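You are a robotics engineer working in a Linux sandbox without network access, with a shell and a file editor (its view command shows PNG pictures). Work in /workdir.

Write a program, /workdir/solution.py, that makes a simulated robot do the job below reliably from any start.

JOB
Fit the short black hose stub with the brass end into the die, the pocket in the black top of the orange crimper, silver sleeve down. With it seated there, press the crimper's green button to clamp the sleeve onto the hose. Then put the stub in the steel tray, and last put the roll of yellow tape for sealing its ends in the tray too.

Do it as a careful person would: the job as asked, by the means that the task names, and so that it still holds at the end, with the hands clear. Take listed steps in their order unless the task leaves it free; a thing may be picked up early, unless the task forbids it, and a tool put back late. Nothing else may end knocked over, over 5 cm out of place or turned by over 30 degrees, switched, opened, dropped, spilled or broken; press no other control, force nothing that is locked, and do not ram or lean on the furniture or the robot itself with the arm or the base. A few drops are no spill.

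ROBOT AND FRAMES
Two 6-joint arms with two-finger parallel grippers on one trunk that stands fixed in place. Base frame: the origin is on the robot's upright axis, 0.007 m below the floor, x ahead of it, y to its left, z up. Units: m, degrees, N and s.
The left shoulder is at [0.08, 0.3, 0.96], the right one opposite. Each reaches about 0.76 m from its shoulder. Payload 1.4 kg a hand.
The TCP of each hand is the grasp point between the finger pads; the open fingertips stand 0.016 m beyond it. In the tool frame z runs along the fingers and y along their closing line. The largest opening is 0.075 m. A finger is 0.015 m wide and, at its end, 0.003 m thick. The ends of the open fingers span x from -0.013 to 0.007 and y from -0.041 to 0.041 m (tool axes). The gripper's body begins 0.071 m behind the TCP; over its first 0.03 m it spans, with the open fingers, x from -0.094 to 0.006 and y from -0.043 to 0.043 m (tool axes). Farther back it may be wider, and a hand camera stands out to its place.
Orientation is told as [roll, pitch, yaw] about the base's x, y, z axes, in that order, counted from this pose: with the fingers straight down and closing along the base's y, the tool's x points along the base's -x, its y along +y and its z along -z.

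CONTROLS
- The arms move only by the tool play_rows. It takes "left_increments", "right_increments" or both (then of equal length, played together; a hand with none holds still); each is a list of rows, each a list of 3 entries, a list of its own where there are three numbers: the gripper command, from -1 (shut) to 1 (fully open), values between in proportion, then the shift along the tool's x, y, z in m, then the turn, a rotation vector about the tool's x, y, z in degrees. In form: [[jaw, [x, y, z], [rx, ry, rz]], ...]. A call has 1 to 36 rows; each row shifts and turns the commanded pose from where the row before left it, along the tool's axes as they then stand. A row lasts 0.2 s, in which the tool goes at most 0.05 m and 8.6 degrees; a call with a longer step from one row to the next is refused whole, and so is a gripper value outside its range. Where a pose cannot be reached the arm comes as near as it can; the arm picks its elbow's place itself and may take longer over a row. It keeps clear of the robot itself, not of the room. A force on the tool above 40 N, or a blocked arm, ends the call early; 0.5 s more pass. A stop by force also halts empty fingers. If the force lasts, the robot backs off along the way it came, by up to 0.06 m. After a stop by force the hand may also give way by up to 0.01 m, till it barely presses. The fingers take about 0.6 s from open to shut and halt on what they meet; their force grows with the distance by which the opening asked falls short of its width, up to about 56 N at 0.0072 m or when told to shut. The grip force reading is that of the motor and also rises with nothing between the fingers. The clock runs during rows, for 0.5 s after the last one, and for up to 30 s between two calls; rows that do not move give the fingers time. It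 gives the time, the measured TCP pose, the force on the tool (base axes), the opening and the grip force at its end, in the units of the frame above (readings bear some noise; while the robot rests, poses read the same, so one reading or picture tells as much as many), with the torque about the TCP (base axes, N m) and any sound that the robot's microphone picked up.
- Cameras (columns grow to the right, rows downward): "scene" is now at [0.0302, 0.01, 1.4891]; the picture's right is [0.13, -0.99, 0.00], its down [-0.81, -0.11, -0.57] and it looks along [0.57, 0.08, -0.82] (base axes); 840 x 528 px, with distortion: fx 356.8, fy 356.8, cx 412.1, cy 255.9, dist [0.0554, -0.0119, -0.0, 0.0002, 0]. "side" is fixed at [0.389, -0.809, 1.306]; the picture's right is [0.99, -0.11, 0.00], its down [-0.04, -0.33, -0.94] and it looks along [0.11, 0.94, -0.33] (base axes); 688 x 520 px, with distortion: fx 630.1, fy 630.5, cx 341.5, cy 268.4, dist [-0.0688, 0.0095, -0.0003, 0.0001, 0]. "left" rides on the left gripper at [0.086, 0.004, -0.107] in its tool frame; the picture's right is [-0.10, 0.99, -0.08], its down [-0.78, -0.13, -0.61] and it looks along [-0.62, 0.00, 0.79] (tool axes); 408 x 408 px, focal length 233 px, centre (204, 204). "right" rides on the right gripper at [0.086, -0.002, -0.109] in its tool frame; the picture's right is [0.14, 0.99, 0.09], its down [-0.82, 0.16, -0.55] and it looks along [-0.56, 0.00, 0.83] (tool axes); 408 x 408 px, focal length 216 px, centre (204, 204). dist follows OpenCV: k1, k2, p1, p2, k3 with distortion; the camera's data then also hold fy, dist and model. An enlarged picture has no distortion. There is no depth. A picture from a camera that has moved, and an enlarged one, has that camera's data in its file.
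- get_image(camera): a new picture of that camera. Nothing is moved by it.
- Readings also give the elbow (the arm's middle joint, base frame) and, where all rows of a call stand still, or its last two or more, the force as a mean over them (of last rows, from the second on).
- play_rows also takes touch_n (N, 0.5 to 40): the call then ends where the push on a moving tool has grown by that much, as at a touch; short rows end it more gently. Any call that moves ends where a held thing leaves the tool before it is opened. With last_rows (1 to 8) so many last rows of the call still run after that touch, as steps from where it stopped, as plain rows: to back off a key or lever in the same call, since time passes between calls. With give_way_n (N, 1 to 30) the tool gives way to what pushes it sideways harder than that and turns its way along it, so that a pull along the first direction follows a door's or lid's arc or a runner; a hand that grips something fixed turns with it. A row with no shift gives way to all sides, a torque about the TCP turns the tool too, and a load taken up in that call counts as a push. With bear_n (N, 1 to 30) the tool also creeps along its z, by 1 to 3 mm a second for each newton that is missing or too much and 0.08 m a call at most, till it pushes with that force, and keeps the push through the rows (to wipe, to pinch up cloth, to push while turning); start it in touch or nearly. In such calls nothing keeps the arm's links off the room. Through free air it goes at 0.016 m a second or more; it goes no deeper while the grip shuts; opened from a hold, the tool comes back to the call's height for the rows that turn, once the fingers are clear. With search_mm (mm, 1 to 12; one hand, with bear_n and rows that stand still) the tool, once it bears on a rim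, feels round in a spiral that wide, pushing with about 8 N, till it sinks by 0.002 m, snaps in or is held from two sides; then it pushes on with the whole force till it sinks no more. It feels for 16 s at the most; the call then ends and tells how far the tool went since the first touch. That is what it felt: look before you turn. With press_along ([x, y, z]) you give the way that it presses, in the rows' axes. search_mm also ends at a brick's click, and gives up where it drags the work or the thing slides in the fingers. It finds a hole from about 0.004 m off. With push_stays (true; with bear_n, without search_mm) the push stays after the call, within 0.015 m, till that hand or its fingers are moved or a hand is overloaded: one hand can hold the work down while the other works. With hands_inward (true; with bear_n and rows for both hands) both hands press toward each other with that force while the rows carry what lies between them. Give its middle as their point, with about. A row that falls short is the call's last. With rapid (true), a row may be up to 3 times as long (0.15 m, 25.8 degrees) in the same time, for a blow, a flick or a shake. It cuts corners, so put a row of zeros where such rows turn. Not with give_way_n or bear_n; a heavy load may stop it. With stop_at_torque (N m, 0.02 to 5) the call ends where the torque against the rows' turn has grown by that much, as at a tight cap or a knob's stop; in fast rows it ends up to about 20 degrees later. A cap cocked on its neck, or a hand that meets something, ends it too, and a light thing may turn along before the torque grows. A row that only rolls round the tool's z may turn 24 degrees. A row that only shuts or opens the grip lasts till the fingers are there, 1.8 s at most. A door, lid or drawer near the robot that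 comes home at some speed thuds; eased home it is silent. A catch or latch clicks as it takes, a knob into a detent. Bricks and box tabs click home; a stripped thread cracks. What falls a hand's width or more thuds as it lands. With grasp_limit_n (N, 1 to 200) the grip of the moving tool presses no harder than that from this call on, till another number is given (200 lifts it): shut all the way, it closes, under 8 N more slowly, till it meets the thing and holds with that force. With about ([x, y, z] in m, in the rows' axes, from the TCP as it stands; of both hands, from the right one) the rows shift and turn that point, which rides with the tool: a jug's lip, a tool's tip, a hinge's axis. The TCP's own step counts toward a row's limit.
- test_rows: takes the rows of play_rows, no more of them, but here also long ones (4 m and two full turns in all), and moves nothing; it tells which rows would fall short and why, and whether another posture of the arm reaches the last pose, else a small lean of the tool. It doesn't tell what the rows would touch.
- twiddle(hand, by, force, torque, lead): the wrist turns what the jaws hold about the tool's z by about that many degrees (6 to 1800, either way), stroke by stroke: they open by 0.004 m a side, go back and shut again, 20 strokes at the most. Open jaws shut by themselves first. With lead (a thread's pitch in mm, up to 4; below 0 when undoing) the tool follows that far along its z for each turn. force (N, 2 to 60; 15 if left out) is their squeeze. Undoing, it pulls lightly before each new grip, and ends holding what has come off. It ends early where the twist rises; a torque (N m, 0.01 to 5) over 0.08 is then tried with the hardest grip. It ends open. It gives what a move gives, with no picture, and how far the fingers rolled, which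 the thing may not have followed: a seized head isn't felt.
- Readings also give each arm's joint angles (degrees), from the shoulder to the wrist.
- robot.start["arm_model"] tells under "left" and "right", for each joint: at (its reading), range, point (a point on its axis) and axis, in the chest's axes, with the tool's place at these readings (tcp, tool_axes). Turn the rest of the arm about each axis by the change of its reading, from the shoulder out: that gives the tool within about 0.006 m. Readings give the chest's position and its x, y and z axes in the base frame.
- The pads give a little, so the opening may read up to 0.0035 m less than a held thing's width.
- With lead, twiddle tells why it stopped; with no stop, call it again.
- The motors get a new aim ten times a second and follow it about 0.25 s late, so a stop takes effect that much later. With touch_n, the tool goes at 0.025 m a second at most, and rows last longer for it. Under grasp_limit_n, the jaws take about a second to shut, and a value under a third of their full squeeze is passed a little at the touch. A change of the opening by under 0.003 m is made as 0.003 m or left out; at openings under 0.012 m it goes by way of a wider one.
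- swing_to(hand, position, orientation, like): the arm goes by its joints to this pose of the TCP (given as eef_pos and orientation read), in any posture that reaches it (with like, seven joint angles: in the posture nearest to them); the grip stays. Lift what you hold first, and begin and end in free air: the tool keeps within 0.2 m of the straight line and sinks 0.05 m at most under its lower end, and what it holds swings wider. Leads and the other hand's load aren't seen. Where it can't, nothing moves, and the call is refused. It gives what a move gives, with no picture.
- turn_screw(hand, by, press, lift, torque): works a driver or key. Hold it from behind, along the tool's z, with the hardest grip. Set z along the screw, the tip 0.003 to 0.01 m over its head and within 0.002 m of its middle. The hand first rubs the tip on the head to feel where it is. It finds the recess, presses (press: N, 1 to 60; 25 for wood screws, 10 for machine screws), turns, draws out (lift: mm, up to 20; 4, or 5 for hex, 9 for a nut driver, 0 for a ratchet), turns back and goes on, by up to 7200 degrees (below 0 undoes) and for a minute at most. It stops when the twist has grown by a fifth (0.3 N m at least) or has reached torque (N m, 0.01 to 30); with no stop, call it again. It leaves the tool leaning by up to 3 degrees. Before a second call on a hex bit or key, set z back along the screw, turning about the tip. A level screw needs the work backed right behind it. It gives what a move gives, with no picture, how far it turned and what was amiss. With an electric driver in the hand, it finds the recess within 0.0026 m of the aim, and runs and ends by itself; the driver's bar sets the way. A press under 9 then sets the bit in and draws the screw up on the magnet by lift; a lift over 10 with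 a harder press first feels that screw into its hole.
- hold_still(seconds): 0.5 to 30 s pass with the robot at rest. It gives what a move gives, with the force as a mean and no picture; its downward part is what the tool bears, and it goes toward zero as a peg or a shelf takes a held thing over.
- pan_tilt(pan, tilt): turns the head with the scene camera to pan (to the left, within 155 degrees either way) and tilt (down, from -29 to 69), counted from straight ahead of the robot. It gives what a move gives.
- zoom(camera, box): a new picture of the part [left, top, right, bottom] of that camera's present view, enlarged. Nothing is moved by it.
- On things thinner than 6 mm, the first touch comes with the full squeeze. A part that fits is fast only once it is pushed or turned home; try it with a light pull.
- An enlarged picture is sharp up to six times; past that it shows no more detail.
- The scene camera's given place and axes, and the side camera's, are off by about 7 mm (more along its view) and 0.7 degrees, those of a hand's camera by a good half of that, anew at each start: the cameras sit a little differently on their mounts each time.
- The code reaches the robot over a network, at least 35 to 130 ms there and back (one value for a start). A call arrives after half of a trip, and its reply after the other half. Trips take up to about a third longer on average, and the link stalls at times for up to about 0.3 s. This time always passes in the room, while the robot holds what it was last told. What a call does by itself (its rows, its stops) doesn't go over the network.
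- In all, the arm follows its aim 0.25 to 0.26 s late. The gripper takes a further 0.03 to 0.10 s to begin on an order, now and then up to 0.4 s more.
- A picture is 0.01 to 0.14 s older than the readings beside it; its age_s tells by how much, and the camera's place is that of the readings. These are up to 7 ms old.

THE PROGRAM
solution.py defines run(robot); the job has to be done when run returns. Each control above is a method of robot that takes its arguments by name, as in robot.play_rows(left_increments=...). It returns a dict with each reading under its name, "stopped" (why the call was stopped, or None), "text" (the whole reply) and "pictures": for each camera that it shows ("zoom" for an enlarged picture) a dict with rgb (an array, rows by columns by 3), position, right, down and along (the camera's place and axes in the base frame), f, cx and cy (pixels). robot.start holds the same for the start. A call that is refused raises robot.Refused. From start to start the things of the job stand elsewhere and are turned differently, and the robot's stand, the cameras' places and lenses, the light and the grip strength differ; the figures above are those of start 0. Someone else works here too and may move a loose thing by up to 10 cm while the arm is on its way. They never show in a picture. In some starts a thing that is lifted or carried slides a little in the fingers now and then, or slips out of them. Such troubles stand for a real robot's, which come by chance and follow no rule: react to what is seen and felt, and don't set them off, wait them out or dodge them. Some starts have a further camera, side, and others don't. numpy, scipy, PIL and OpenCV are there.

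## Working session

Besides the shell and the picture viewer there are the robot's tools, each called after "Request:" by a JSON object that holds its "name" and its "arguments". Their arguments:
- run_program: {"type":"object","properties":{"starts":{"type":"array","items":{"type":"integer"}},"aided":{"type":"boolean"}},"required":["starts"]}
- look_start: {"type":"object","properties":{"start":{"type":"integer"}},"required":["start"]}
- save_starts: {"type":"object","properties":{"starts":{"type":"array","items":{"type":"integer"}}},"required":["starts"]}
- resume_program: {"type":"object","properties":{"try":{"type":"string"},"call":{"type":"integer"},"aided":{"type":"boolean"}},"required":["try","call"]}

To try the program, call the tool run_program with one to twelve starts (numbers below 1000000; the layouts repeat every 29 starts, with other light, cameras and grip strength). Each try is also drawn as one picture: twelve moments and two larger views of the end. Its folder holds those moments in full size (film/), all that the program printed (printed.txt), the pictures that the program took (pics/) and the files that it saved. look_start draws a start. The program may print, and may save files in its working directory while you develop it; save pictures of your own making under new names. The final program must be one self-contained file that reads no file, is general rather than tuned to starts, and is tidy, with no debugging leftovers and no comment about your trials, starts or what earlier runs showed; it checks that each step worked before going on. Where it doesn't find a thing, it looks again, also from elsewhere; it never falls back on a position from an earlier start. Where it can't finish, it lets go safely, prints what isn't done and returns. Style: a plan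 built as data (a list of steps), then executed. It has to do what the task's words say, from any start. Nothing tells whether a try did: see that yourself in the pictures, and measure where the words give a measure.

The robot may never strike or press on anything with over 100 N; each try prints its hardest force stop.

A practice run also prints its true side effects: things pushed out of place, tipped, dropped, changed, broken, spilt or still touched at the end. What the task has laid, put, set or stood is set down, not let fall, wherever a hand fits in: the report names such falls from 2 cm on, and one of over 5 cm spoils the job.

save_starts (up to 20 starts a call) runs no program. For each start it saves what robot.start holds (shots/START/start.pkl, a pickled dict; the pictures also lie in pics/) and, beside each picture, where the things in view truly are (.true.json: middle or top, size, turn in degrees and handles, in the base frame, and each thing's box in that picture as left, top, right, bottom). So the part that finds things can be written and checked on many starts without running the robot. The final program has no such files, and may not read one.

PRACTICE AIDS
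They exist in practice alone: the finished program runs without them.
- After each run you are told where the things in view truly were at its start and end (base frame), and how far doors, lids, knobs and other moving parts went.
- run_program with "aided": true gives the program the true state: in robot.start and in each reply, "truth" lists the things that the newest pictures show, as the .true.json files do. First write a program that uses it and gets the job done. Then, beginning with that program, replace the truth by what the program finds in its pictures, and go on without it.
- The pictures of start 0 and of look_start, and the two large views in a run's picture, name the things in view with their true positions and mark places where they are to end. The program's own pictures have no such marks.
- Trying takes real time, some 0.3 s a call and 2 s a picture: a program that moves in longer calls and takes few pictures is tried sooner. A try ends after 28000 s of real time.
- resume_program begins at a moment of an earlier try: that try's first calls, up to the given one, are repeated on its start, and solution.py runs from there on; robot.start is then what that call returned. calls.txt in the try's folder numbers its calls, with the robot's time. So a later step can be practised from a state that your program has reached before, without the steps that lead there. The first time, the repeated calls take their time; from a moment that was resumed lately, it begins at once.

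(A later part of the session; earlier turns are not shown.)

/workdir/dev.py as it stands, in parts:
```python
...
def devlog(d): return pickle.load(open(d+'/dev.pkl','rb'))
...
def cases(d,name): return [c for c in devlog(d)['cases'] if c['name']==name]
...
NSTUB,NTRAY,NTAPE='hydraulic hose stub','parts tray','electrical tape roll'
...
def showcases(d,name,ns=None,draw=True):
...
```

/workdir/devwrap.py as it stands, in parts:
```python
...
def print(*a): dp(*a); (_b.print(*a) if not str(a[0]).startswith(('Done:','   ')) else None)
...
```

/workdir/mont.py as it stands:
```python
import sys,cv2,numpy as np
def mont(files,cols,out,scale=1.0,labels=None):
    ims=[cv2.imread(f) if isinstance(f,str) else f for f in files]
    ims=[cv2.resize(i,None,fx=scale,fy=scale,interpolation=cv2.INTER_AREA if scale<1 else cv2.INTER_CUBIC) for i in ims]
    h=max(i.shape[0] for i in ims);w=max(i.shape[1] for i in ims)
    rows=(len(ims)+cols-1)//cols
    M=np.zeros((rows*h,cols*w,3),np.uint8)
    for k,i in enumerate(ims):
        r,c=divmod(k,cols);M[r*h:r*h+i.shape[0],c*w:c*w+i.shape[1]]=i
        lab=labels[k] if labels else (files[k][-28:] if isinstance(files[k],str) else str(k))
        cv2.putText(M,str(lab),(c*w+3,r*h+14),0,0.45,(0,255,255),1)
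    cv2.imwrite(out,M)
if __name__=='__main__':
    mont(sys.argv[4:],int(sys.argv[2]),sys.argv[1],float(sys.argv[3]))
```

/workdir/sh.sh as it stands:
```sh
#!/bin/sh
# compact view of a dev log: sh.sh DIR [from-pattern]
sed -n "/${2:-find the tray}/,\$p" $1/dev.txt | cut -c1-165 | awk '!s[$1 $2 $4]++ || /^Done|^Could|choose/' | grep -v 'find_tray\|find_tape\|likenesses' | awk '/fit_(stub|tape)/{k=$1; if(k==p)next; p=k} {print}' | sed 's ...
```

```bash
cd /workdir && python3 summ.py 21; ./sh.sh runs/021_start10 | head -70
```

```text
0: G17.0 L90/2/-19° off4,-0,6 q64 let h135 t1.0 m1,0 | J14 J14 | G16.7 L85/2/-11° let h24 t92.0 m2,-9 | G62.0 L2/10 let h13 t0.0 m0,0
1: G16.7 L91/1/-16° off-1,-4,3 q40 let h135 t2.0 m3,0 | J14 J14 | G16.7 L80/0/-11° L82/-1/-9°(s6) let h26 t91.0 m14,-10 | G63.8 L-2/10 L-5/12(s6) let h14 t1.0 m0,-1
3: G16.7 L93/0/-15° off1,-2,6 q44 let h136 t1.0 m1,-1 | J14 J14 | l:c14.8,l0.0 G16.7 L83/0/-8° L80/7/-12°(s13) let h21 t92.0 m6,-5 | G64.3 L-1/10 let h14 t1.0 m0,0
5: G18.1 L92/-1/-17° off1,1,2 q65 let h135 t1.0 m1,0 | J14 J14 | G16.7 L85/2/-12° let h23 t92.0 m0,-8 | G64.2 L-1/9 let h14 t1.0 m0,-1
7: mount0.45 mount0.48 G17.1 L89/1/-16° off-3,-1,1 q89 let h136 t1.0 m1,-1 | J14 J14 | G16.7 L80/3/-11° L80/6/-14°(s8) let h18 t91.0 m1,-2 | 
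      Could not pick up the tape: the roll is no longer where it was.
      G65.3 L-1/8 let h15 t1.0 m0,-1
8: G17.1 L90/2/-18° off2,5,3 q68 let h135 t1.0 m2,0 | J14 J14 | l:c5.0,l0.3 G16.5 L102/6/-8°(s19) L105/2/-5°(s14) let h23 t94.0 m1,-7 | G65.0 
      !! call 133 play_rows: stopped in row 6 (left hand): the held thing left the tool; the commanded pose is now the measured one
      L20/60(s54) 
      Could not lay the tape in the tray: the roll slipped out of the fingers.
      G65.0 L-1/10 let h14 t1.0 m0,0
9: G17.2 L90/3/-17° off3,-0,4 q54 let h135 t1.0 m2,0 | J14 J14 | l:c1.8,l0.5 G16.8 L84/-2/-9°(s7) L82/1/-11°(s6) let h28 t87.0 m58,-12 | G65.0 L1/12 let h14 t0.0 m0,-1
10: mount0.48 G17.0 
      !! call 44 play_rows: stopped in row 7 (right hand): the held thing left the tool; the commanded pose is now the measured one
      
      Could not pick up the stub: the stub slipped out of the fingers.
      st0.38 st0.35 st0.34 st0.40 st0.41 st0.41 st0.34 st0.41 st0.38 st0.34 st0.38 st0.38 st0.35 st0.41 
      Could not pick up the stub: the hose stub is not to be seen.
      st0.38 st0.40 st0.34 st0.34 st0.41 st0.42 st0.38 st0.41 st0.36 st0.37 
      Could not pick up the stub: the hose stub is not to be seen.
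      st0.39 st0.41 st0.33 st0.38 st0.35 st0.41 st0.35 st0.35 st0.34 st0.39 st0.34 st0.35 st0.38 st0.34 st0.40 st0.41 st0.34 st0.41 st0.34 st0.34 
      Could not pick up the stub: the hose stub is not to be seen.
      st0.39 st0.39 st0.34 st0.35 st0.33 st0.40 st0.34 st0.35 st0.33 st0.35 st0.40 st0.43 l:c4.7,l0.4 
      Could not pick up the stub: the stub is no longer where it was.
      st0.40 st0.35 st0.32 st0.37 st0.34 st0.41 st0.38 st0.38 st0.37 st0.35 st0.39 st0.40 st0.36 st0.36 st0.33 st0.35 st0.37 st0.43 st0.40 st0.38 st0.38 st0.34 st0.37 st0.35 st0.40 st0.39 st0.34 st0.34 st0.36 st0.38 
      Could not pick up the stub: the hose stub is not to be seen.
      
      Not done: pick up the stub; seat the stub in the die; bring the hand to the button; see that the stub is seated; press the green button; see that the 
     
14: mount0.44 G17.2 
      !! call 44 play_rows: stopped in row 7 (right hand): the held thing left the tool; the commanded pose is now the measured one
      
      Could not pick up the stub: the stub slipped out of the fingers.
      st0.34 st0.35 st0.38 st0.37 G16.4 L92/0/-12° off0,5,4 q73 let h135 t1.0 m1,0 | J14 J14 | G16.8(lag6) L91/2/-11°(s5) L91/4/-14°(s7) let h23 t90.0 m4,-8 | G65.4 L3/11 let h14 t2.0 m1,-1
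15: mount0.46 G17.0 L91/2/-18°(s6) off3,-1,2 q70 let h135 t1.0 m1,0 | J14 J14 | G16.5 L84/-0/-12° let h23 t88.0 m1,-8 | 
      Could not pick up the tape: the roll is no longer where it was.
      G61.5 
      !! call 143 play_rows: stopped in row 8 (left hand): the held thing left the tool; the commanded pose is now the measured one
      L76/10/-69° 
      Could not lay the tape in the tray: the roll slipped out of the fingers.
      G61.2 L0/10 let h14 t0.0 m0,-1
16: mount0.46 mount0.45 G17.0 L91/1/-18° off3,5,5 q56 let h136 t1.0 m1,-1 | J14 J14 | l:c6.9,l0.3 G16.8 L81/1/-15° L78/6/-19°(s6) let h30 t93.0 m60,-14 | G62.2 L0/9 let h14 t1.0 m0,0
17: mount0.45 mount0.46 G16.8 L91/1/-18° off1,-0,4 q83 let h135 t1.0 m2,0 | J14 J14 | l:c15.1,l-0.0 G16.8 L84/2/-12° let h22 t91.0 m6,-6 | G65.1 L0/13 let h14 t1.0 m0,-1
Done: find the tray, the tape and the stub.
 [32] choose_pose 2.0s right pitch 73 q [ 22.2 11.7 121.2 -28.9 -3. -0.1] reach 135 leeway [0.6 3.3 3.8] cost 0.5
 [36] fit_stub 0.1s score [0.73] foot [-237.1 50.5 5.3] lean 0.5 (true 0) err [ 0.6 -1.1 -0.7]
 [39] fit_stub 0.1s score [0.74] foot [-238.1 50.2 5.6] lean 0.5 (true 0) err [-0. -1.2 -0.4]
 [43] grip 0.017 lag [-0.2 -0.2 1. ]
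 !! call 44 play_rows: stopped in row 7 (right hand): the held thing left the tool; the commanded pose is now the measured one 
Could not pick up the stub: the stub slipped out of the fingers.
 [47] fit_stub 0.1s score [0.45] foot [-110.8 232. 11.8] lean 84.1 (true 91) err [69.1 56.1 2.6]
 [49] find_stub 0.2s score [0.38, 0.37] foot [-101.9 233.3 9.2] lean 89.6 (true 91) err [81. 55.9 -7.3]
 [52] find_stub 0.2s score [0.45, 0.26] foot [-115.1 233.3 9.3] lean 87.0 (true 91) err [73.5 56.8 -3.8]
 [54] fit_stub 0.1s score [0.38] foot [-216.8 665.1 14.8] lean 92.8 (true 91) err [ 38.3 501.6 -5.9]
 [55] fit_stub 0.1s score [0.41] foot [-262.8 115.7 22.7] lean 24.9 (true 91) err [-59. 47.7 73.8]
 [56] fit_stub 0.1s score [0.46] foot [-240.9 75.3 16.9] lean 11.1 (true 91) err [-65.4 -0.6 73.5]
 [58] find_stub 0.2s score [0.45, 0.22] foot [-196. 69.2 -36.8] lean 13.1 (true 91) err [-12.7 -9.8 19.3]
 [61] find_stub 0.2s score [0.47, 0.33] foot [-170.6 68.5 -70.5] lean 16.6 (true 91) err [ 20. -12.5 -15.7]
 [63] fit_stub 0.1s score [0.4] foot [-274.9 114.3 40.5] lean 21.3 (true 91) err [-79.2 48.7 93.4]
 [64] fit_stub 0.1s score [0.35] foot [-46.3 608.1 0.8] lean 85.3 (true 91) err [107.6 465.7 -10. ]
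 [71] fit_stub 0.1s score [0.41] foot [-89.3 66.1 44.2] lean 105.1 (true 91) err [ 16.7 -15. 7.6]
 [72] fit_stub 0.1s score [0.44] foot [-102.4 126.7 12.5] lean 89.6 (true 91) err [ 8.9 -5.4 -4. ]
 [74] find_stub 0.2s score [0.38, 0.44] foot [-113.4 126.2 12.4] lean 85.0 (true 91) err [-2.3 -3.5 1.8]
 [77] find_stub 0.2s score [0.38, 0.43] foot [-110.6 125.2 23.7] lean 88.7 (true 91) err [ 0.7 -6.4 8.4]
 [79] fit_stub 0.1s score [0.41] foot [-259.1 115.7 23.3] lean 23.2 (true 91) err [-58.6 47.8 75.2]
 [80] fit_stub 0.1s score [0.47] foot [-242.2 75.3 19.2] lean 11.4 (true 91) err [-67.9 -0.2 75.7]
 [82] find_stub 0.2s score [0.4, 0.29] foot [-181.7 75.8 -40.6] lean 9.6 (true 91) err [-4.9 -7.1 16.4]
 [85] find_stub 0.2s score [0.46, 0.35] foot [-169.1 68.9 -72.6] lean 16.5 (true 91) err [ 21.8 -12.9 -17.6]
 [87] fit_stub 0.1s score [0.39] foot [-216.5 665. 14.4] lean 91.9 (true 91) err [ 37.5 501. -5.1]
 [88] fit_stub 0.1s score [0.41] foot [-311.1 123.1 24.1] lean 21.6 (true 91) err [-157. 30.4 76.8]
 [95] fit_stub 0.1s score [0.39] foot [-214.7 667.7 12.3] lean 95.1 (true 91) err [ 43.3 505.4 -11.3]
 [96] fit_stub 0.1s score [0.45] foot [-102.1 232.2 -0.9] lean 86.7 (true 91) err [ 85.3 54.8 -13.5]
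 [98] find_stub 0.2s score [0.43, 0.33] foot [-113.7 232.4 11.7] lean 91.6 (true 91) err [79. 55.9 -7.5]
 [101] find_stub 0.2s score [0.33, 0.36] foot [-95.2 230.1 -4.5] lean 82.4 (true 91) err [ 79.7 53.8 -11.6]
 [103] fit_stub 0.1s score [0.42] foot [-283.6 125.8 27.6] lean 27.5 (true 91) err [-72.1 54.6 77.2]
 [105] find_stub 0.2s score [0.43, 0.32] foot [-230.6 113.4 -27.2] lean 55.5 (true 91) err [ 7.6 41.1 -1.7]
 [108] find_stub 0.2s score [0.38, 0.38] foot [-279.2 124.1 13.4] lean 46.9 (true 91) err [-46. 51.9 47.7]
 [110] fit_stub 0.1s score [0.35] foot [-41. 604.4 7.2] lean 89.6 (true 91) err [110.8 464.7 -9.3]
 [111] fit_stub 0.1s score [0.46] foot [-237.6 75.1 13. ] lean 11.0 (true 91) err [-61.9 -1.1 69.7]
 [113] find_stub 0.2s score [0.46, 0.23] foot [-196. 68.7 -35.9] lean 13.0 (true 91) err [-13.7 -10. 20.2]
 [116] find_stub 0.2s score [0.46, 0.35] foot [-169.4 69.3 -71.9] lean 16.1 (true 91) err [ 21.1 -12.6 -16.9]
 [118] fit_stub 0.1s score [0.41] foot [-203.9 141.9 27. ] lean 17.6 (true 91) err [-22.9 25.5 81.5]
 [125] fit_stub 0.1s score [0.4] foot [-220.3 663.7 18.4] lean 95.3 (true 91) err [ 37.6 502.1 -5.6]
 [126] fit_stub 0.1s score [0.42] foot [-256.9 114.6 22.1] lean 22.6 (true 91) err [-59.4 48.1 74.4]
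 [127] fit_stub 0.1s score [0.36] foot [-47.4 606.4 3.1] lean 85.6 (true 91) err [106.2 464.5 -8.2]
 [128] fit_stub 0.1s score [0.4] foot [-220.4 97.3 -0.9] lean 9.4 (true 91) err [-37.6 -6.2 56.1]
 [129] fit_stub 0.1s score [0.4] foot [-330.2 220.4 7. ] lean 81.3 (true 91) err [-122.9 65.4 1.4]
 [130] fit_stub 0.1s score [0.34] foot [-291.5 112.3 30.8] lean 29.7 (true 91) err [-148.1 34.6 78.9]
Could not pick up the stub: the hose stub is not to be seen.
 [132] fit_stub 0.1s score [0.39] foot [-219. 663.6 17.1] lean 92.9 (true 91) err [ 36. 500.3 -3.7]
 [133] fit_stub 0.1s score [0.39] foot [-335.8 216.8 13.1] lean 87.3 (true 91) err [-122. 63.5 -0.4]
 [134] fit_stub 0.1s score [0.4] foot [-259. 114.9 22.8] lean 22.3 (true 91) err [-60.7 47.6 75.2]
 [135] fit_stub 0.1s score [0.39] foot [-236. 95.6 17.7] lean 6.0 (true 91) err [-57.2 -3. 75.3]
 [136] fit_stub 0.1s score [0.36] foot [-42.5 605.3 5.8] lean 88.8 (true 91) err [109.8 464.9 -9.7]
 [137] fit_stub 0.1s score [0.36] foot [-294.7 107.2 27. ] lean 17.5 (true 91) err [-105.9 41.7 81.5]
 [144] fit_stub 0.1s score [0.44] foot [-114.3 -44.8 17.1] lean 87.8 (true 91) err [ 58.9 -70.9 2.9]
 [146] find_stub 0.2s score [0.33, 0.43] foot [-108. -45.3 7.1] lean 87.6 (true 91) err [ 63.7 -71.7 -6.7]
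 [149] find_stub 0.2s score [0.41, 0.39] foot [-111.5 -47.2 15.4] lean 94.4 (true 91) err [ 69. -74.7 -7.3]
 [151] fit_stub 0.1s score [0.41] foot [-257.6 116.9 22.6] lean 22.2 (true 91) err [-58. 48.1 75.1]
 [152] fit_stub 0.1s score [0.46] foot [-242.3 76.1 18.6] lean 10.9 (true 91) err [-67.3 -0.1 75.3]
 [154] find_stub 0.2s score [0.45, 0.22] foot [-190.5 68. -43.8] lean 13.1 (true 91) err [ -5.8 -12.2 12.3]
 [157] find_stub 0.2s score [0.4, 0.28] foot [-340.9 104.9 112.7] lean 95.1 (true 91) err [-87.7 13.6 89. ]
 [159] fit_stub 0.1s score [0.44] foot [-101. 126.4 11.2] lean 89.6 (true 91) err [10.2 -5.6 -5.3]
 [161] find_stub 0.2s score [0.38, 0.44] foot [-113.5 125.7 12.3] lean 84.8 (true 91) err [-2.6 -3.6 2.1]
 [164] find_stub 0.2s score [0.4, 0.43] foot [-111.1 125.6 24.2] lean 88.9 (true 91) err [ 0.4 -6.2 8.6]
 [166] fit_stub 0.1s score [0.39] foot [-211.7 667.1 9.6] lean 90.1 (true 91) err [ 40.3 501.8 -7.5]
 [167] fit_stub 0.1s score [0.42] foot [-309.4 122.7 28. ] lean 24.1 (true 91) err [-158.5 30.1 79.5]
 [174] fit_stub 0.1s score [0.4] foot [-214.1 667.3 16.6] lean 96.3 (true 91) err [ 43.3 504.9 -8.7]
 [175] fit_stub 0.1s score [0.44] foot [-105.9 -45.4 9. ] lean 87.5 (true 91) err [ 66.8 -72.1 -4.6]
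 [177] find_stub 0.2s score [0.35, 0.4] foot [-113.2 -44.7 1.6] lean 83.9 (true 91) err [ 62.3 -71.5 -7.5]
 [180] find_stub 0.2s score [0.41, 0.41] foot [-97.5 -45.9 1.5] lean 86.5 (true 91) err [ 73.2 -73.2 -10.9]
 [182] fit_stub 0.1s score [0.42] foot [-261.1 115.6 25.1] lean 23.0 (true 91) err [-60.8 47.8 77.1]
 [184] find_stub 0.2s score [0.43, 0.3] foot [-220.9 113.5 -34.5] lean 51.6 (true 91) err [13.7 41.4 -4.9]
```

View /workdir/runs/021_start10/film.png

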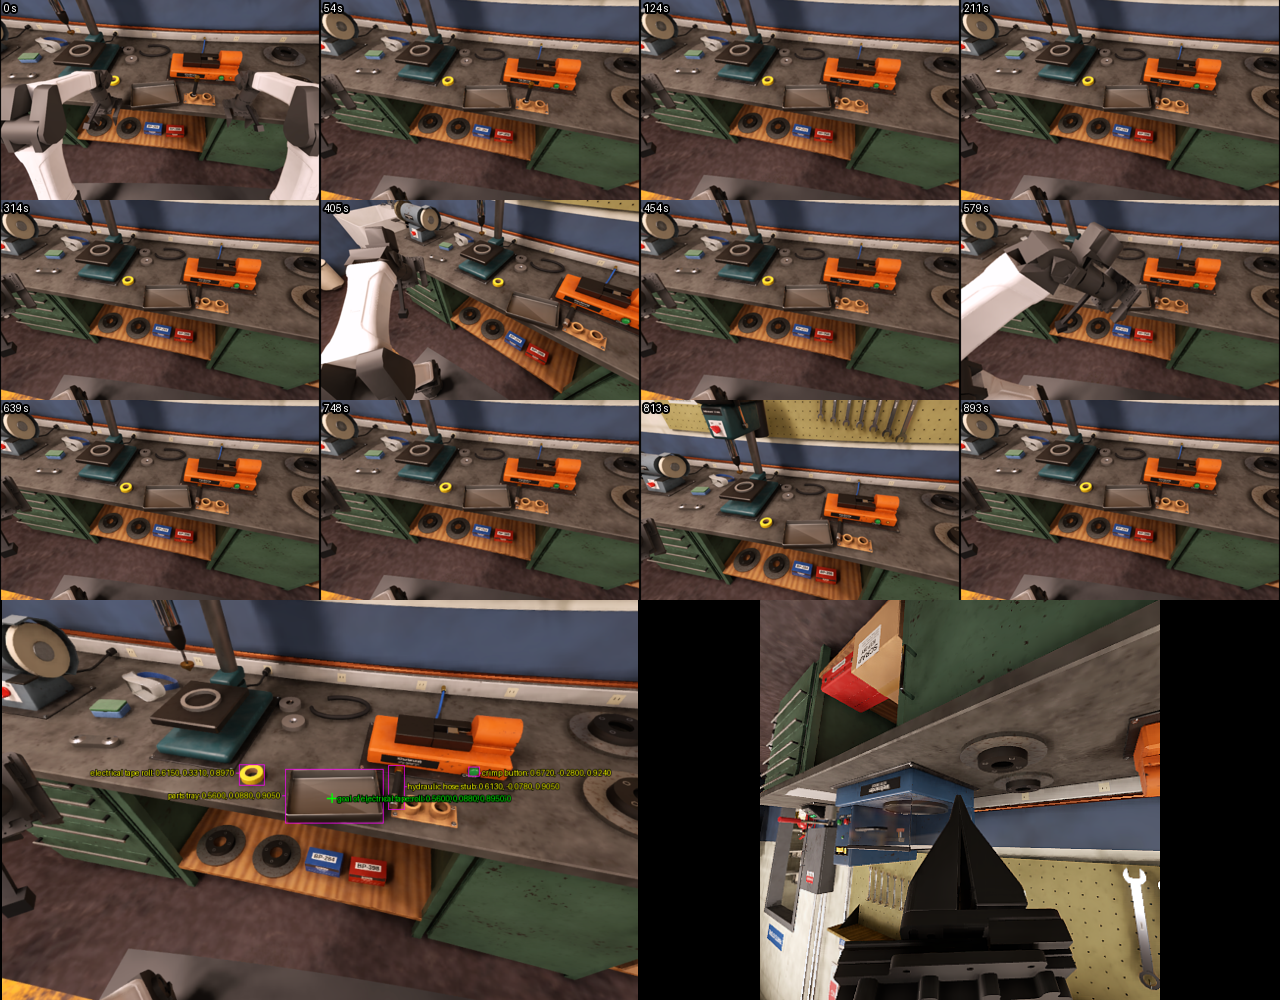

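```bash
cd /workdir && cat src/a_head.py src/b_view.py src/d_stub.py
```

```text
"""Crimp the hose stub, then lay it and the roll of tape in the steel tray.

The bolted-down crimper is the common reference: every camera that sees it is
placed against it, which takes out the errors of the camera mounts and of the
arms' readings. Lengths are in metres, angles in degrees.
"""
import collections
import functools
import itertools

import cv2
import numpy as np
from scipy import ndimage
from scipy.optimize import differential_evolution, least_squares
from scipy.spatial import ConvexHull
from scipy.spatial.transform import Rotation


class Trouble(Exception):
    """A step did not work."""


# ------------------------------------------------------------------ geometry

UP = np.array([0.0, 0.0, 1.0])
FINGERS_DOWN = np.diag([-1.0, 1.0, -1.0])


def norm(v):
    return np.linalg.norm(v, axis=-1)


def unit(v):
    v = np.asarray(v, float)
    return v / np.maximum(norm(v), 1e-12)[..., None]


def flat(v):
    return np.asarray(v) * [1.0, 1.0, 0.0]


def bearing(v):
    return np.degrees(np.arctan2(v[1], v[0]))


def rot(axis, degrees):
    c, s = np.cos(np.radians(degrees)), np.sin(np.radians(degrees))
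    if axis == "x":
        return np.array([[1, 0, 0], [0, c, -s], [0, s, c]])
    if axis == "y":
        return np.array([[c, 0, s], [0, 1, 0], [-s, 0, c]])
    return np.array([[c, -s, 0], [s, c, 0], [0, 0, 1]])


def turn(vector):
    return cv2.Rodrigues(np.radians(np.asarray(vector, float)))[0]


def turn_vector(matrix):
    return Rotation.from_matrix(matrix).as_rotvec(degrees=True)


def tool_axes(pitch, yaw):
    """Fingers raised by pitch from straight down toward yaw, closing level."""
    return rot("z", yaw) @ rot("y", -pitch) @ FINGERS_DOWN


class Pose:
    """A frame: origin p and axes R (as columns)."""

    def __init__(self, p, R):
        self.p, self.R = np.array(p, float), np.array(R, float)

    def out(self, local):
        return np.asarray(local) @ self.R.T + self.p

    def into(self, points):
        return (np.asarray(points) - self.p) @ self.R

    def shifted(self, by):
        return Pose(self.p + by, self.R)

    def inverse(self):
        return Pose(-self.p @ self.R, self.R.T)

    def __matmul__(self, other):
        return Pose(self.out(other.p), self.R @ other.R)


def turn_between(a, b):
    """The least turn that takes one direction to another."""
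    return turn(unit(np.cross(a, b)) * np.degrees(np.arccos(np.clip(a @ b, -1, 1))))


def axis_pose(origin, axis):
    """A frame of a round thing, with z along its axis."""
    axis = unit(axis)
    side = unit(np.cross(axis, np.eye(3)[np.argmin(np.abs(axis))]))
    return Pose(origin, np.column_stack([side, np.cross(axis, side), axis]))


# ------------------------------------------------------------------ pictures

TONE_FLOOR = 40.0


class View:
    """An undistorted picture with the pose of its camera."""

    def __init__(self, picture):
        self.f = float(picture["f"])
        self.centre = np.array([picture["cx"], picture["cy"]], float) - 0.5
        rgb = np.ascontiguousarray(picture["rgb"], np.uint8)
        if "dist" in picture:
            ideal = np.array([[self.f, 0, self.centre[0]], [0, self.f, self.centre[1]], [0, 0, 1]])
            lens = ideal.copy()
            lens[1, 1] = picture.get("fy", self.f)
            rgb = cv2.undistort(rgb, lens, np.array(picture["dist"], float), None, ideal)
        self.rgb = rgb.astype(np.float32)
        self.size = np.array(rgb.shape[1::-1])
        u, _, vt = np.linalg.svd(np.column_stack([picture[k] for k in ("right", "down", "along")]))
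        self.given = Pose(picture["position"], u @ vt)
        self.pose = self.given
        self.softened = {}
        self.hidden = None

    def hide(self, points):
        """Leave out the part of the picture that a body with these corners covers."""
        if self.hidden is None:
            self.hidden = np.zeros(self.rgb.shape[:2], np.float32)
        cv2.fillConvexPoly(self.hidden, cv2.convexHull(np.int32(self.pixels(points))), 1.0)

    def depth(self, points):
        return self.pose.into(points)[..., 2]

    def pixels(self, points, pose=None):
        q = (pose or self.pose).into(points)
        return self.centre + self.f * q[..., :2] / np.maximum(q[..., 2:], 1e-3)

    def rays(self, pixels):
        xy = (np.asarray(pixels, float) - self.centre) / self.f
        return unit(np.concatenate([xy, np.ones_like(xy[..., :1])], -1)) @ self.pose.R.T

    def at_height(self, pixels, z):
        rays = self.rays(pixels)
        return self.pose.p + rays * (z - self.pose.p[2]) / np.minimum(rays[..., 2:], -1e-3)

    def inside(self, pixels, margin=2):
        return np.all((pixels >= margin) & (pixels <= self.size - 1 - margin), -1)

    def tones(self, pixels, softness):
        """Logarithmic colours at pixels, blurred by about softness pixels."""
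        level = int(np.clip(round(2 * np.log2(softness)), -1, 6))
        if level not in self.softened:
            self.softened[level] = np.log(blur(self.rgb, 2 ** (level / 2)) + TONE_FLOOR)
        return sample(self.softened[level], pixels)

    def contrast(self, points, outward, width):
        """Strength (0 to 1) of the edge at points, and whether it is lighter outward."""
        scale = self.f / max(np.median(self.depth(points.reshape(-1, 3)[::17])), 0.03)
        pixels = self.pixels(points)
        reach = max(width * scale, 1.2)
        step = unit(self.pixels(points + 1e-4 * outward) - pixels) * reach
        change = self.tones(pixels + step, reach / 2.5) - self.tones(pixels - step, reach / 2.5)
        size = np.maximum(norm(change) - 0.03, 0)
        strength, lighter = size / (size + 0.3) * self.inside(pixels), change.sum(-1) > 0
        if self.hidden is None:
            return strength, lighter
        hidden = sample(self.hidden, pixels) > 0.5
        return np.where(hidden, 0.4, strength), lighter | hidden

    def colours(self, points):
        return np.exp(self.tones(self.pixels(points), 1.0)) - TONE_FLOOR

    def grid(self, step):
        return np.stack(np.meshgrid(*(np.arange(0.0, n, step) for n in self.size)), -1)


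def sample(image, pixels):
    """Bilinear values of a picture at pixels (..., 2)."""
    points = np.asarray(pixels, np.float32).reshape(-1, 2)
    padded = np.pad(points, ((0, -len(points) % 1024), (0, 0))).reshape(-1, 1024, 2)
    values = cv2.remap(image, padded, None, cv2.INTER_LINEAR, borderMode=cv2.BORDER_REPLICATE)
    values = values.reshape((-1,) + image.shape[2:])[:len(points)]
    return values.reshape(np.shape(pixels)[:-1] + image.shape[2:])


def blur(image, sigma):
    return cv2.GaussianBlur(image, (0, 0), sigma)


def peaks(response):
    """Sub-sample place (from the middle) and height of each row's maximum."""
    rows = np.arange(len(response))
    best = np.clip(response.argmax(1), 1, response.shape[1] - 2)
    a, b, c = (response[rows, best + k] for k in (-1, 0, 1))
    fine = np.clip(0.5 * (a - c) / np.minimum(a - 2 * b + c, -1e-9), -1, 1)
    return best + fine - (response.shape[1] - 1) / 2, b


def falling_edges(image, pixels, normals, reach):
    """Offset and strength of the steepest fall of a picture along each normal."""
    steps = np.arange(-reach - 1, reach + 2.0)
    profile = sample(image, pixels[:, None] + normals[:, None] * steps[:, None])
    return peaks((profile[:, :-2] - profile[:, 2:]) * (1 - 0.3 * (steps[1:-1] / reach) ** 2))


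def robust_fit(misses, start, spread, scale):
    """Parameters that make the misses small, outliers aside, under a prior round zero."""
    x, spread = np.array(start, float), np.asarray(spread, float)
    for _ in range(6):
        miss = misses(x)
        slope = np.column_stack([misses(x + d) - miss for d in np.diag(spread * 1e-3)]) / 1e-3
        weight = 1 / (scale ** 2 + miss ** 2) * min(1.0, 40 / len(miss))
        normal = slope.T @ (slope * weight[:, None]) + np.eye(len(x))
        x = x - spread * np.linalg.solve(normal, slope.T @ (weight * miss) + x / spread)
    return x


def search(score, spread, coarse, fine, count=2000, pull=0.004):
    """Parameters near zero with the best score(candidates, edge width), and that score."""
    dice = np.random.default_rng(1)
    tries = dice.normal(size=(count, len(spread))) * dice.uniform(0.3, 1.6, (count, 1))
    for width in np.r_[np.geomspace(coarse, fine, 10), [fine] * 5]:
        value = score(tries * spread, width)
        order = np.argsort(pull * (tries ** 2).sum(1) - value)[:24]
        best = tries[order]
        a, b, c = best[dice.integers(len(best), size=(3, 300))]
        jitter = dice.normal(size=a.shape) * dice.uniform(0, 0.4, (len(a), 1)) * width / coarse
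        tries = np.vstack([best, a + dice.uniform(0, 1, (len(a), 1)) * (b - c) + jitter])
    return best[0] * spread, value[order[0]]


def blobs(mask, least):
    """Pixel lists of a mask's connected parts, the largest first."""
    count, labels, stats, _ = cv2.connectedComponentsWithStats(mask.astype(np.uint8))
    order = sorted(range(1, count), key=lambda i: -stats[i, cv2.CC_STAT_AREA])
    return [np.argwhere(labels == i)[:, ::-1].astype(float)
            for i in order[:30] if stats[i, cv2.CC_STAT_AREA] >= least]


# ----------------------------------------------------------------- hose stub
# Its frame: origin at the sleeve's end, z toward the brass end.

STUB_LENGTH = 0.150
STUB_RADIUS = 0.012
SLEEVE_END, SLEEVE_RADIUS = 0.036, 0.0115
BRASS_START, BRASS_RADIUS = 0.1275, 0.0112
HOSE_RADIUS = 0.0085


def along_stub(stub, distance):
    return stub.p + np.multiply.outer(distance, stub.R[:, 2])


def lean_of(stub):
    return np.degrees(np.arccos(np.clip(stub.R[2, 2], -1, 1)))


def brassiness(rgb):
    r, g, b = np.moveaxis(rgb, -1, 0)
    hue = (g - b) / np.maximum(r - b, 1)
    return np.clip(((r - b) / (r + 10) - 0.25) / 0.3, 0, 1) * np.clip((hue - 0.2) / 0.15, 0, 1)


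def blackness(rgb):
    high, low = rgb.max(-1), rgb.min(-1)
    return np.clip((130 - high) / 60, 0, 1) * np.clip((45 - (high - low)) / 20, 0, 1)


def stub_score(view, feet, axes, width):
    """How well stubs with these feet and axes match a picture, from 0 to 1."""
    eye = view.pose.p - feet
    eye_level = (eye * axes).sum(1)
    near = unit(eye - axes * eye_level[:, None])[:, None]
    feet, axes = feet[:, None], axes[:, None]
    side = np.cross(axes, near)

    def surface(level, toward, aside):
        return feet + axes * level[..., None] + near * toward[..., None] + side * aside[..., None]

    def flanks(start, end, radius, count):
        level, sign = np.repeat(np.linspace(start, end, count), 2), np.tile([-1.0, 1.0], count)
        return view.contrast(surface(level, 0 * sign, radius * sign), side * sign[:, None], width)

    def rim(level, from_above, from_below):
        radius = np.where(eye_level > level, from_above, from_below)[:, None]
        angle = np.radians([-35, -12, 12, 35])
        points = surface(np.full(4, level), radius * np.cos(angle), radius * np.sin(angle))
        return view.contrast(points, axes, width)[0].mean(1)

    def face(start, end, radius, count):
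        level, angle = np.repeat(np.linspace(start, end, count), 2), np.tile([-0.6, 0.6], count)
        return view.colours(surface(level, radius * np.cos(angle), radius * np.sin(angle)))

    hose, lighter = flanks(SLEEVE_END + 0.008, BRASS_START - 0.008, HOSE_RADIUS, 10)
    black = blackness(face(SLEEVE_END + 0.008, BRASS_START - 0.008, HOSE_RADIUS, 6)).mean(1)
    nut = face(BRASS_START + 0.004, STUB_LENGTH - 0.004, BRASS_RADIUS, 3)
    brass = np.maximum(brassiness(nut), np.clip((nut[..., 1] - 225) / 30, 0, 0.8)).mean(1)
    wrong_end = brassiness(face(0.018, SLEEVE_END - 0.004, SLEEVE_RADIUS, 2)).mean(1) * (axes[:, 0, 2] < 0.5)
    edges = (0.36 * (hose * np.where(lighter, 1, 0.4)).mean(1)
             + 0.14 * flanks(BRASS_START + 0.004, STUB_LENGTH - 0.004, BRASS_RADIUS, 3)[0].mean(1)
             + 0.08 * flanks(0.005, SLEEVE_END - 0.003, SLEEVE_RADIUS, 4)[0].mean(1)
             + 0.16 * rim(BRASS_START, BRASS_RADIUS, BRASS_RADIUS)
             + 0.10 * rim(STUB_LENGTH, -BRASS_RADIUS, BRASS_RADIUS)
             + 0.12 * rim(SLEEVE_END, HOSE_RADIUS, SLEEVE_RADIUS)
             + 0.04 * rim(0.0, SLEEVE_RADIUS, -SLEEVE_RADIUS))
    return (0.85 * edges + 0.15 * brass) * (0.4 + 0.6 * black) * (1 - 0.3 * wrong_end ** 2)


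def fit_stub(views, guess, shift, lean):
    """The stub's pose near a guess (shift: along base x, y, z), and its score in each view."""
    middle = along_stub(guess, STUB_LENGTH / 2)

    def place(x):
        axes = unit(guess.R[:, 2] + np.radians(x[:, 3:]) @ guess.R[:, :2].T)
        return middle + x[:, :3] - axes * STUB_LENGTH / 2, axes

    def score(x, width):
        return sum(stub_score(view, *place(x), width) for view in views)

    best, _ = search(score, np.r_[shift * np.ones(3), lean, lean], 0.004, 0.0006)
    feet, axes = place(best[None])
    stub = Pose(feet[0], turn_between(guess.R[:, 2], axes[0]) @ guess.R)
    return stub, [stub_score(view, feet, axes, 0.001)[0] for view in views]


def stub_likenesses(view, crimper):
    """Poses of the stub that match the dark streaks of one picture; their depth is still open."""
    level, bench = (SLEEVE_END + BRASS_START) / 2, crimper.p[2]
    breadth = 2 * HOSE_RADIUS * view.f / view.depth(view.at_height(view.size / 2, bench))
    tone = np.log(blur(view.rgb, 1.0).max(-1) + TONE_FLOOR)
    disc = cv2.getStructuringElement(cv2.MORPH_ELLIPSE, (2 * int(breadth) + 1,) * 2)
    streaks = blur(cv2.morphologyEx(tone, cv2.MORPH_BLACKHAT, disc) * blackness(view.rgb), breadth / 4)
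    pixels = view.grid(breadth / 2.5).reshape(-1, 2)
    x, y, _ = crimper.into(view.at_height(pixels, bench + 0.05)).T
    pixels = pixels[(np.abs(x + 0.1) < 0.3) & (np.abs(y - 0.1) < 0.55)]
    pixels = pixels[np.argsort(-sample(streaks, pixels))[:1200]]
    lying = [rot("z", yaw)[:, 0] for yaw in range(0, 360, 12)]
    likenesses = []
    for height, ways in ((level + 0.02, [UP]), (STUB_RADIUS, lying)):
        axes = np.tile(ways, (len(pixels), 1))
        feet = np.repeat(view.at_height(pixels, bench + height), len(ways), 0) - axes * level
        scores = stub_score(view, feet, axes, 0.004)
        for _ in range(3):
            best = scores.argmax()
            stub, (score,) = fit_stub([view], axis_pose(feet[best], axes[best]), 0.008, 8.0)
            if score > 0.4:
                likenesses.append((stub, score))
            scores[norm(feet - feet[best]) < 0.04] = 0
    return [stub for stub, _ in sorted(likenesses, key=lambda likeness: -likeness[1])]


def find_stub(first, second, likeness, bench):
    """A likeness from the first view at the depth that the second bears out best, and its scores."""
    offset = along_stub(likeness, STUB_LENGTH / 2) - first.pose.p
    ray = unit(offset)
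    scales = ((bench + np.arange(0.005, 0.17, 0.003) - first.pose.p[2]) / offset[2])[:, None]
    across = scales * (likeness.R[:, 2] - ray * (likeness.R[:, 2] @ ray))
    inward = np.sqrt(np.maximum(1 - norm(across) ** 2, 0))[:, None] * ray
    axes = unit(np.vstack([across + inward, across - inward]))
    feet = np.tile(first.pose.p + scales * offset, (2, 1)) - axes * STUB_LENGTH / 2
    best = stub_score(second, feet, axes, 0.005).argmax()
    return fit_stub([first, second], axis_pose(feet[best], axes[best]), 0.007, 6.0)
```

```bash
cd /workdir && cat > t.py <<'E'
exec(open('dev.py').read())
d='runs/021_start10'
A=showcases(d,'find_stub',[74,77],False)
d='runs/021_start14'
for c in cases(d,'find_stub'): print(c['n'],c['result'][1])
ns=[c['n'] for c in cases(d,'find_stub')]
A=A[:2]+A[3:]+showcases(d,'find_stub',ns[-1:],False)
A+=showcases(d,'fit_stub',range(ns[-1]+1,ns[-1]+8),False)[:1]
mont(A,3,'v/a.png',1)
E
python3 t.py; ./sh.sh runs/021_start14 | head -32
```

```text
31 [np.float64(0.684876837422652), np.float64(0.5710583843087033)]
49 [np.float64(0.38036506190545855), np.float64(0.2962538463400945)]
52 [np.float64(0.3821510772460699), np.float64(0.3224828528601549)]
58 [np.float64(0.36658712375494246), np.float64(0.38047813410218423)]
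61 [np.float64(0.3940229221011769), np.float64(0.349185701637809)]
77 [np.float64(0.6461512442468247), np.float64(0.6211417616392673)]
Done: find the tray, the tape and the stub.
 [32] choose_pose 1.6s right pitch 73 q [ 26.6 1.9 133.9 -32.2 -1.7 1.3] reach 96 leeway [0.7 3.1 3.8] cost 0.5
 [36] fit_stub 0.1s score [0.61] foot [-239.5 61.1 7.3] lean 0.3 (true 0) err [-0.1 2.9 1.3]
 [39] fit_stub 0.1s score [0.68] foot [-240.8 60.8 7.8] lean 0.7 (true 0) err [-0.9 2.8 1.8]
 [43] grip 0.0172 lag [-0.5 -1.4 -0.2]
 !! call 44 play_rows: stopped in row 7 (right hand): the held thing left the tool; the commanded pose is now the measured one 
Could not pick up the stub: the stub slipped out of the fingers.
 [47] fit_stub 0.1s score [0.43] foot [-261.7 43.7 36.9] lean 16.3 (true 40) err [-41.5 -29.6 28.9]
 [49] find_stub 0.2s score [0.38, 0.3] foot [-237.5 36.2 -10.8] lean 49.5 (true 40) err [ 16.8 -48.5 -42.1]
 [52] find_stub 0.2s score [0.38, 0.32] foot [-200.6 33.2 -51.9] lean 40.5 (true 40) err [ 43.3 -56.3 -74.9]
 [54] fit_stub 0.1s score [0.41] foot [ 22.2 294.1 26.8] lean 102.2 (true 40) err [278.4 157.9 -69. ]
 [55] fit_stub 0.1s score [0.36] foot [-231.3 122.8 13.7] lean 89.1 (true 40) err [ 46.4 43. -65.2]
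 [56] fit_stub 0.1s score [0.43] foot [-256.9 122.1 43.2] lean 25.6 (true 40) err [-21. 52.2 30.9]
 [58] find_stub 0.2s score [0.37, 0.38] foot [-178.6 119.1 -45.7] lean 50.5 (true 40) err [ 81.5 37.4 -77.9]
 [61] find_stub 0.2s score [0.39, 0.35] foot [-190. 122.3 -33.4] lean 43.3 (true 40) err [ 63. 38.4 -58.8]
 [63] fit_stub 0.1s score [0.39] foot [135. 7.6 22. ] lean 93.3 (true 40) err [ 336. -150.4 -62.3]
 [64] fit_stub 0.1s score [0.35] foot [-292.7 128.8 10.7] lean 1.4 (true 40) err [-90.5 64.4 5.6]
 [71] fit_stub 0.1s score [0.38] foot [122.7 4.2 26.2] lean 95.8 (true 40) err [ 332.5 -152.2 -61.5]
 [72] fit_stub 0.1s score [0.39] foot [ 21.9 307.2 19.6] lean 92.9 (true 40) err [268.4 162.4 -64.3]
 [73] fit_stub 0.1s score [0.34] foot [-232.2 122.5 29.5] lean 98.4 (true 40) err [ 44.7 43. -61.5]
 [74] fit_stub 0.1s score [0.36] foot [-225.2 124.4 12.6] lean 3.4 (true 40) err [-19.7 52.4 7.5]
 [75] fit_stub 0.1s score [0.65] foot [-263.6 57.5 47.7] lean 29.3 (true 40) err [-29.4 6.7 33.1]
 [77] find_stub 0.2s score [0.65, 0.62] foot [-247.8 52.5 21.5] lean 40.2 (true 40) err [-0.7 -0.5 -1.2]
 [78] choose_pose 1.2s right pitch 41 q [24.2 25.4 81.6 28.7 0.7 5.4] reach 89 leeway [3.4 3.8 3.8] cost 0.0
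 [82] fit_stub 0.1s score [0.69] foot [-249.5 55.7 24.2] lean 40.1 (true 40) err [-2.2 2.5 1.5]
 [85] fit_stub 0.1s score [0.72] foot [-245.9 58.5 21.9] lean 38.4 (true 40) err [0. 4. 0.7]
 [89] grip 0.0164 lag [-0.9 -0.4 -1. ]
 [91] fit_stub 0.1s score [0.61] foot [-243.7 61. 94.2] lean 37.4 (true 39) err [0.5 4.2 1.8]
 [91] slid 4.0 mid [16.2 0.9 3.7] axis [-98. -2. -20.] open 0.0164
Done: pick up the stub.
 [93] align_to_crimper 0.0s 0.93
 [94] fit_stub 0.1s score [0.63] foot [-242.7 59.7 94. ] lean 36.8 (true 39) err [0.5 3.9 2.1]
```

View /workdir/v/a.png

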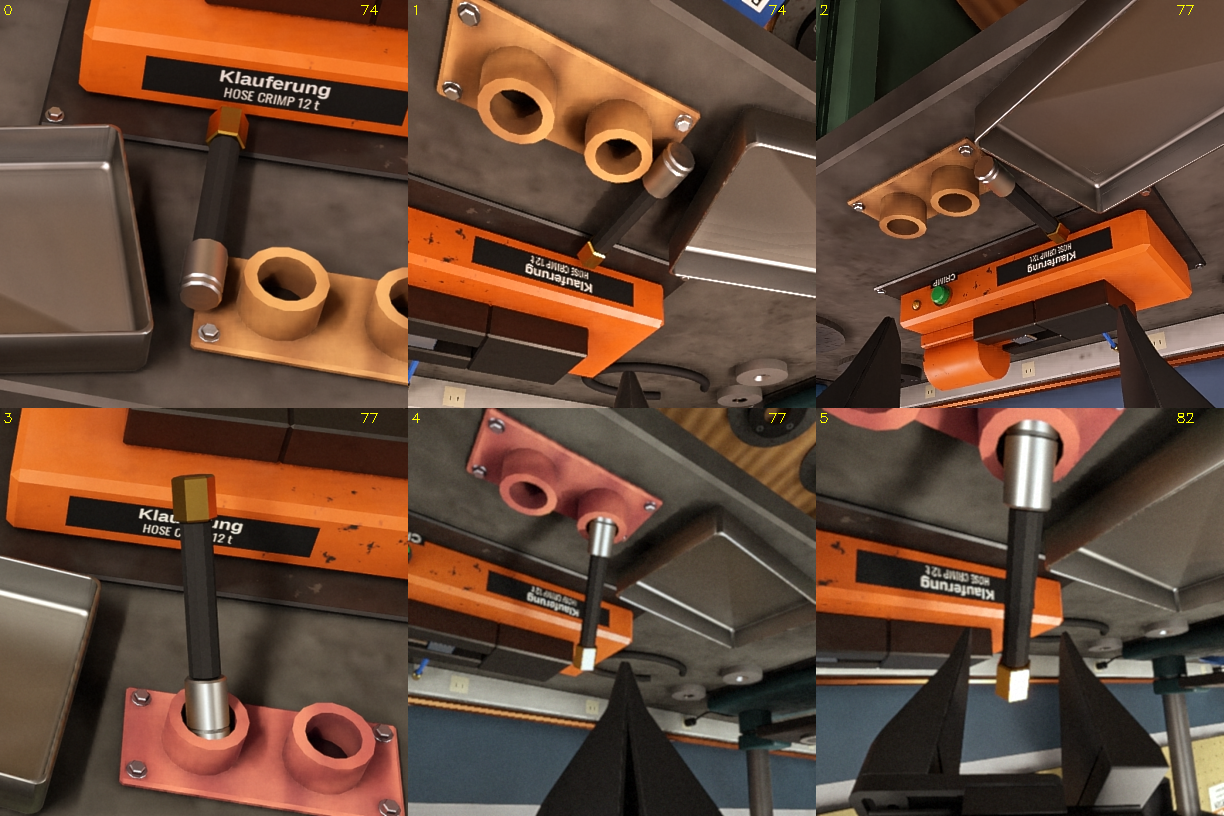

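```bash
cd /workdir && cat > t.py <<'E'
exec(open('dev.py').read())
for s,n,h,name in((10,44,'right',NSTUB),(14,44,'right',NSTUB),(8,133,'left',NTAPE),(15,143,'left',NTAPE)):
    d=f'runs/021_start{s}';print(s)
    for k,c,a,r in devlog(d)['log']:
        if n-1<=k<=n+2:
            t=[t for t in r.get('truth') or [] if t['name']==name]
            print(' ',k,c,len(a.get(h+'_increments',[])),r.get('time_s'),r.get(h+'_eef_pos'),r.get(h+'_gripper_width'),r.get(h+'_grasp_force'),r.get('heard'),[(x['centre'],x.get('tilt'),x.get('yaw')) for x in t])
print(t)
print([t for t in devlog('runs/021_start14')['log'][76][3]['truth'] if t['name']==NSTUB])
E
python3 t.py; cat src/c_crimper.py | head -60
```

```text
10
  43 play_rows 1 69.4 [0.5445, -0.1146, 0.9999] 0.017 49.8 None [([0.549, -0.116, 0.969], 1, -80.0)]
  44 play_rows 8 71.8 [0.5447, -0.1125, 1.069] 0.0 38.9 None [([0.614, -0.077, 0.907], 92, 83.0)]
  45 play_rows 16 75.6 [0.2494, -0.4933, 1.1158] 0.0 38.9 None [([0.613, -0.078, 0.905], 91, 82.0)]
  46 get_image 0 None None None None None [([0.613, -0.078, 0.905], 91, 82.0)]
14
  43 play_rows 1 67.3 [0.477, -0.0938, 0.9935] 0.0172 57.0 None [([0.486, -0.098, 0.963], 0, -97.0)]
  44 play_rows 8 69.5 [0.4795, -0.0931, 1.0677] 0.0 42.0 None [([0.523, -0.089, 0.962], 40, -83.0)]
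  45 play_rows 16 73.3 [0.255, -0.4973, 1.1334] 0.0 42.8 None [([0.523, -0.089, 0.962], 40, -83.0)]
  46 get_image 0 None None None None None [([0.523, -0.089, 0.962], 40, -83.0)]
8
  132 play_rows 1 189.8 [0.4436, 0.3514, 0.8923] 0.065 22.0 None [([0.445, 0.352, 0.88], 0, -85.0)]
  133 play_rows 8 191.9 [0.4437, 0.3516, 0.9442] 0.0418 0.0 None [([0.432, 0.347, 0.88], 0, -90.0)]
  134 zoom 0 None None None None None [([0.432, 0.347, 0.88], 0, -90.0)]
  135 play_rows 15 197.0 [0.4521, 0.1101, 1.0168] 0.0 0.0 None [([0.432, 0.347, 0.88], 0, -90.0)]
15
  142 play_rows 1 221.3 [0.5565, 0.2928, 0.8939] 0.0615 21.1 None [([0.558, 0.293, 0.888], 0, 69.0)]
  143 play_rows 8 223.9 [0.5556, 0.2934, 0.9634] 0.0338 0.1 None [([0.555, 0.293, 0.887], 0, 72.0)]
  144 zoom 0 None None None None None [([0.555, 0.293, 0.887], 0, 72.0)]
  145 play_rows 7 227.3 [0.5379, 0.1433, 0.965] 0.0 43.5 None [([0.555, 0.293, 0.887], 0, 72.0)]
[{'name': 'electrical tape roll', 'centre': [0.555, 0.293, 0.887], 'size': [0.066, 0.066, 0.019], 'yaw': 72.0, 'tilt': 0, 'foot_top_z': [0.878, 0.897]}]
[{'name': 'hydraulic hose stub', 'centre': [0.523, -0.089, 0.962], 'size': [0.024, 0.024, 0.15], 'yaw': -83.0, 'tilt': 40, 'foot_top_z': [0.895, 1.028]}]


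# ------------------------------------------------------------------- crimper
# Its frame: origin on the bench under the die, x into its front face, z up.

DIE_FLOOR = 0.060
DIE_RIM = 0.095
BUTTON_FACE = np.array([-0.105, -0.100, 0.036])


class Solid:
    """A convex part of the crimper."""

    def __init__(self, corners, orange):
        self.corners, self.orange = np.array(corners), orange
        self.faces = np.unique(ConvexHull(self.corners).equations.round(7), axis=0)

    def hit(self, eye, rays):
        """Distance along each ray to the part, infinite where it misses."""
        rate = rays @ self.faces[:, :3].T + 1e-12
        cut = -(self.faces[:, :3] @ eye + self.faces[:, 3]) / rate
        near = np.where(rate < 0, cut, 0).max(-1)
        return np.where(near < np.where(rate > 0, cut, np.inf).min(-1), near, np.inf)


def box(low, high, bevel):
    middle, half = (np.array(high) + low) / 2, (np.array(high) - low) / 2
    return [middle + np.array(signs) * (half - bevel * (1 - keep))
            for signs in itertools.product((-1, 1), repeat=3) for keep in np.eye(3)]


def drum(ends, height, radius):
    angles = np.linspace(0, 2 * np.pi, 24, endpoint=False)
    return [[radius * np.cos(a), y, height + radius * np.sin(a)] for a in angles for y in ends]


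CRIMPER = [
    Solid(box([-0.0905, -0.190, 0.008], [0.0885, 0.190, 0.060], 0.004), True),
    Solid(box([-0.0455, -0.191, 0.058], [0.0455, -0.0865, 0.080], 0.002), True),
    Solid(drum([-0.1905, -0.086], 0.100, 0.040), True),
    Solid(box([-0.050, -0.0855, 0.060], [0.050, 0.1195, 0.094], 0.002), False),
    Solid(box([-0.091, -0.0095, 0.020], [-0.090, 0.1495, 0.047], 0.0), False),
]


def first_hit(eye, rays):
    """Index of the crimper part that each ray meets (-1: none), and its distance."""
    hits = np.array([part.hit(eye, rays) for part in CRIMPER])
    return np.where(np.isfinite(hits.min(0)), hits.argmin(0), -1), hits.min(0)


def parts_at(view, crimper, pixels):
    return first_hit(crimper.into(view.pose.p), view.rays(pixels) @ crimper.R)[0]


def is_orange(parts):
    return np.array([part.orange for part in CRIMPER] + [False])[parts]


def orange_of(view):
```

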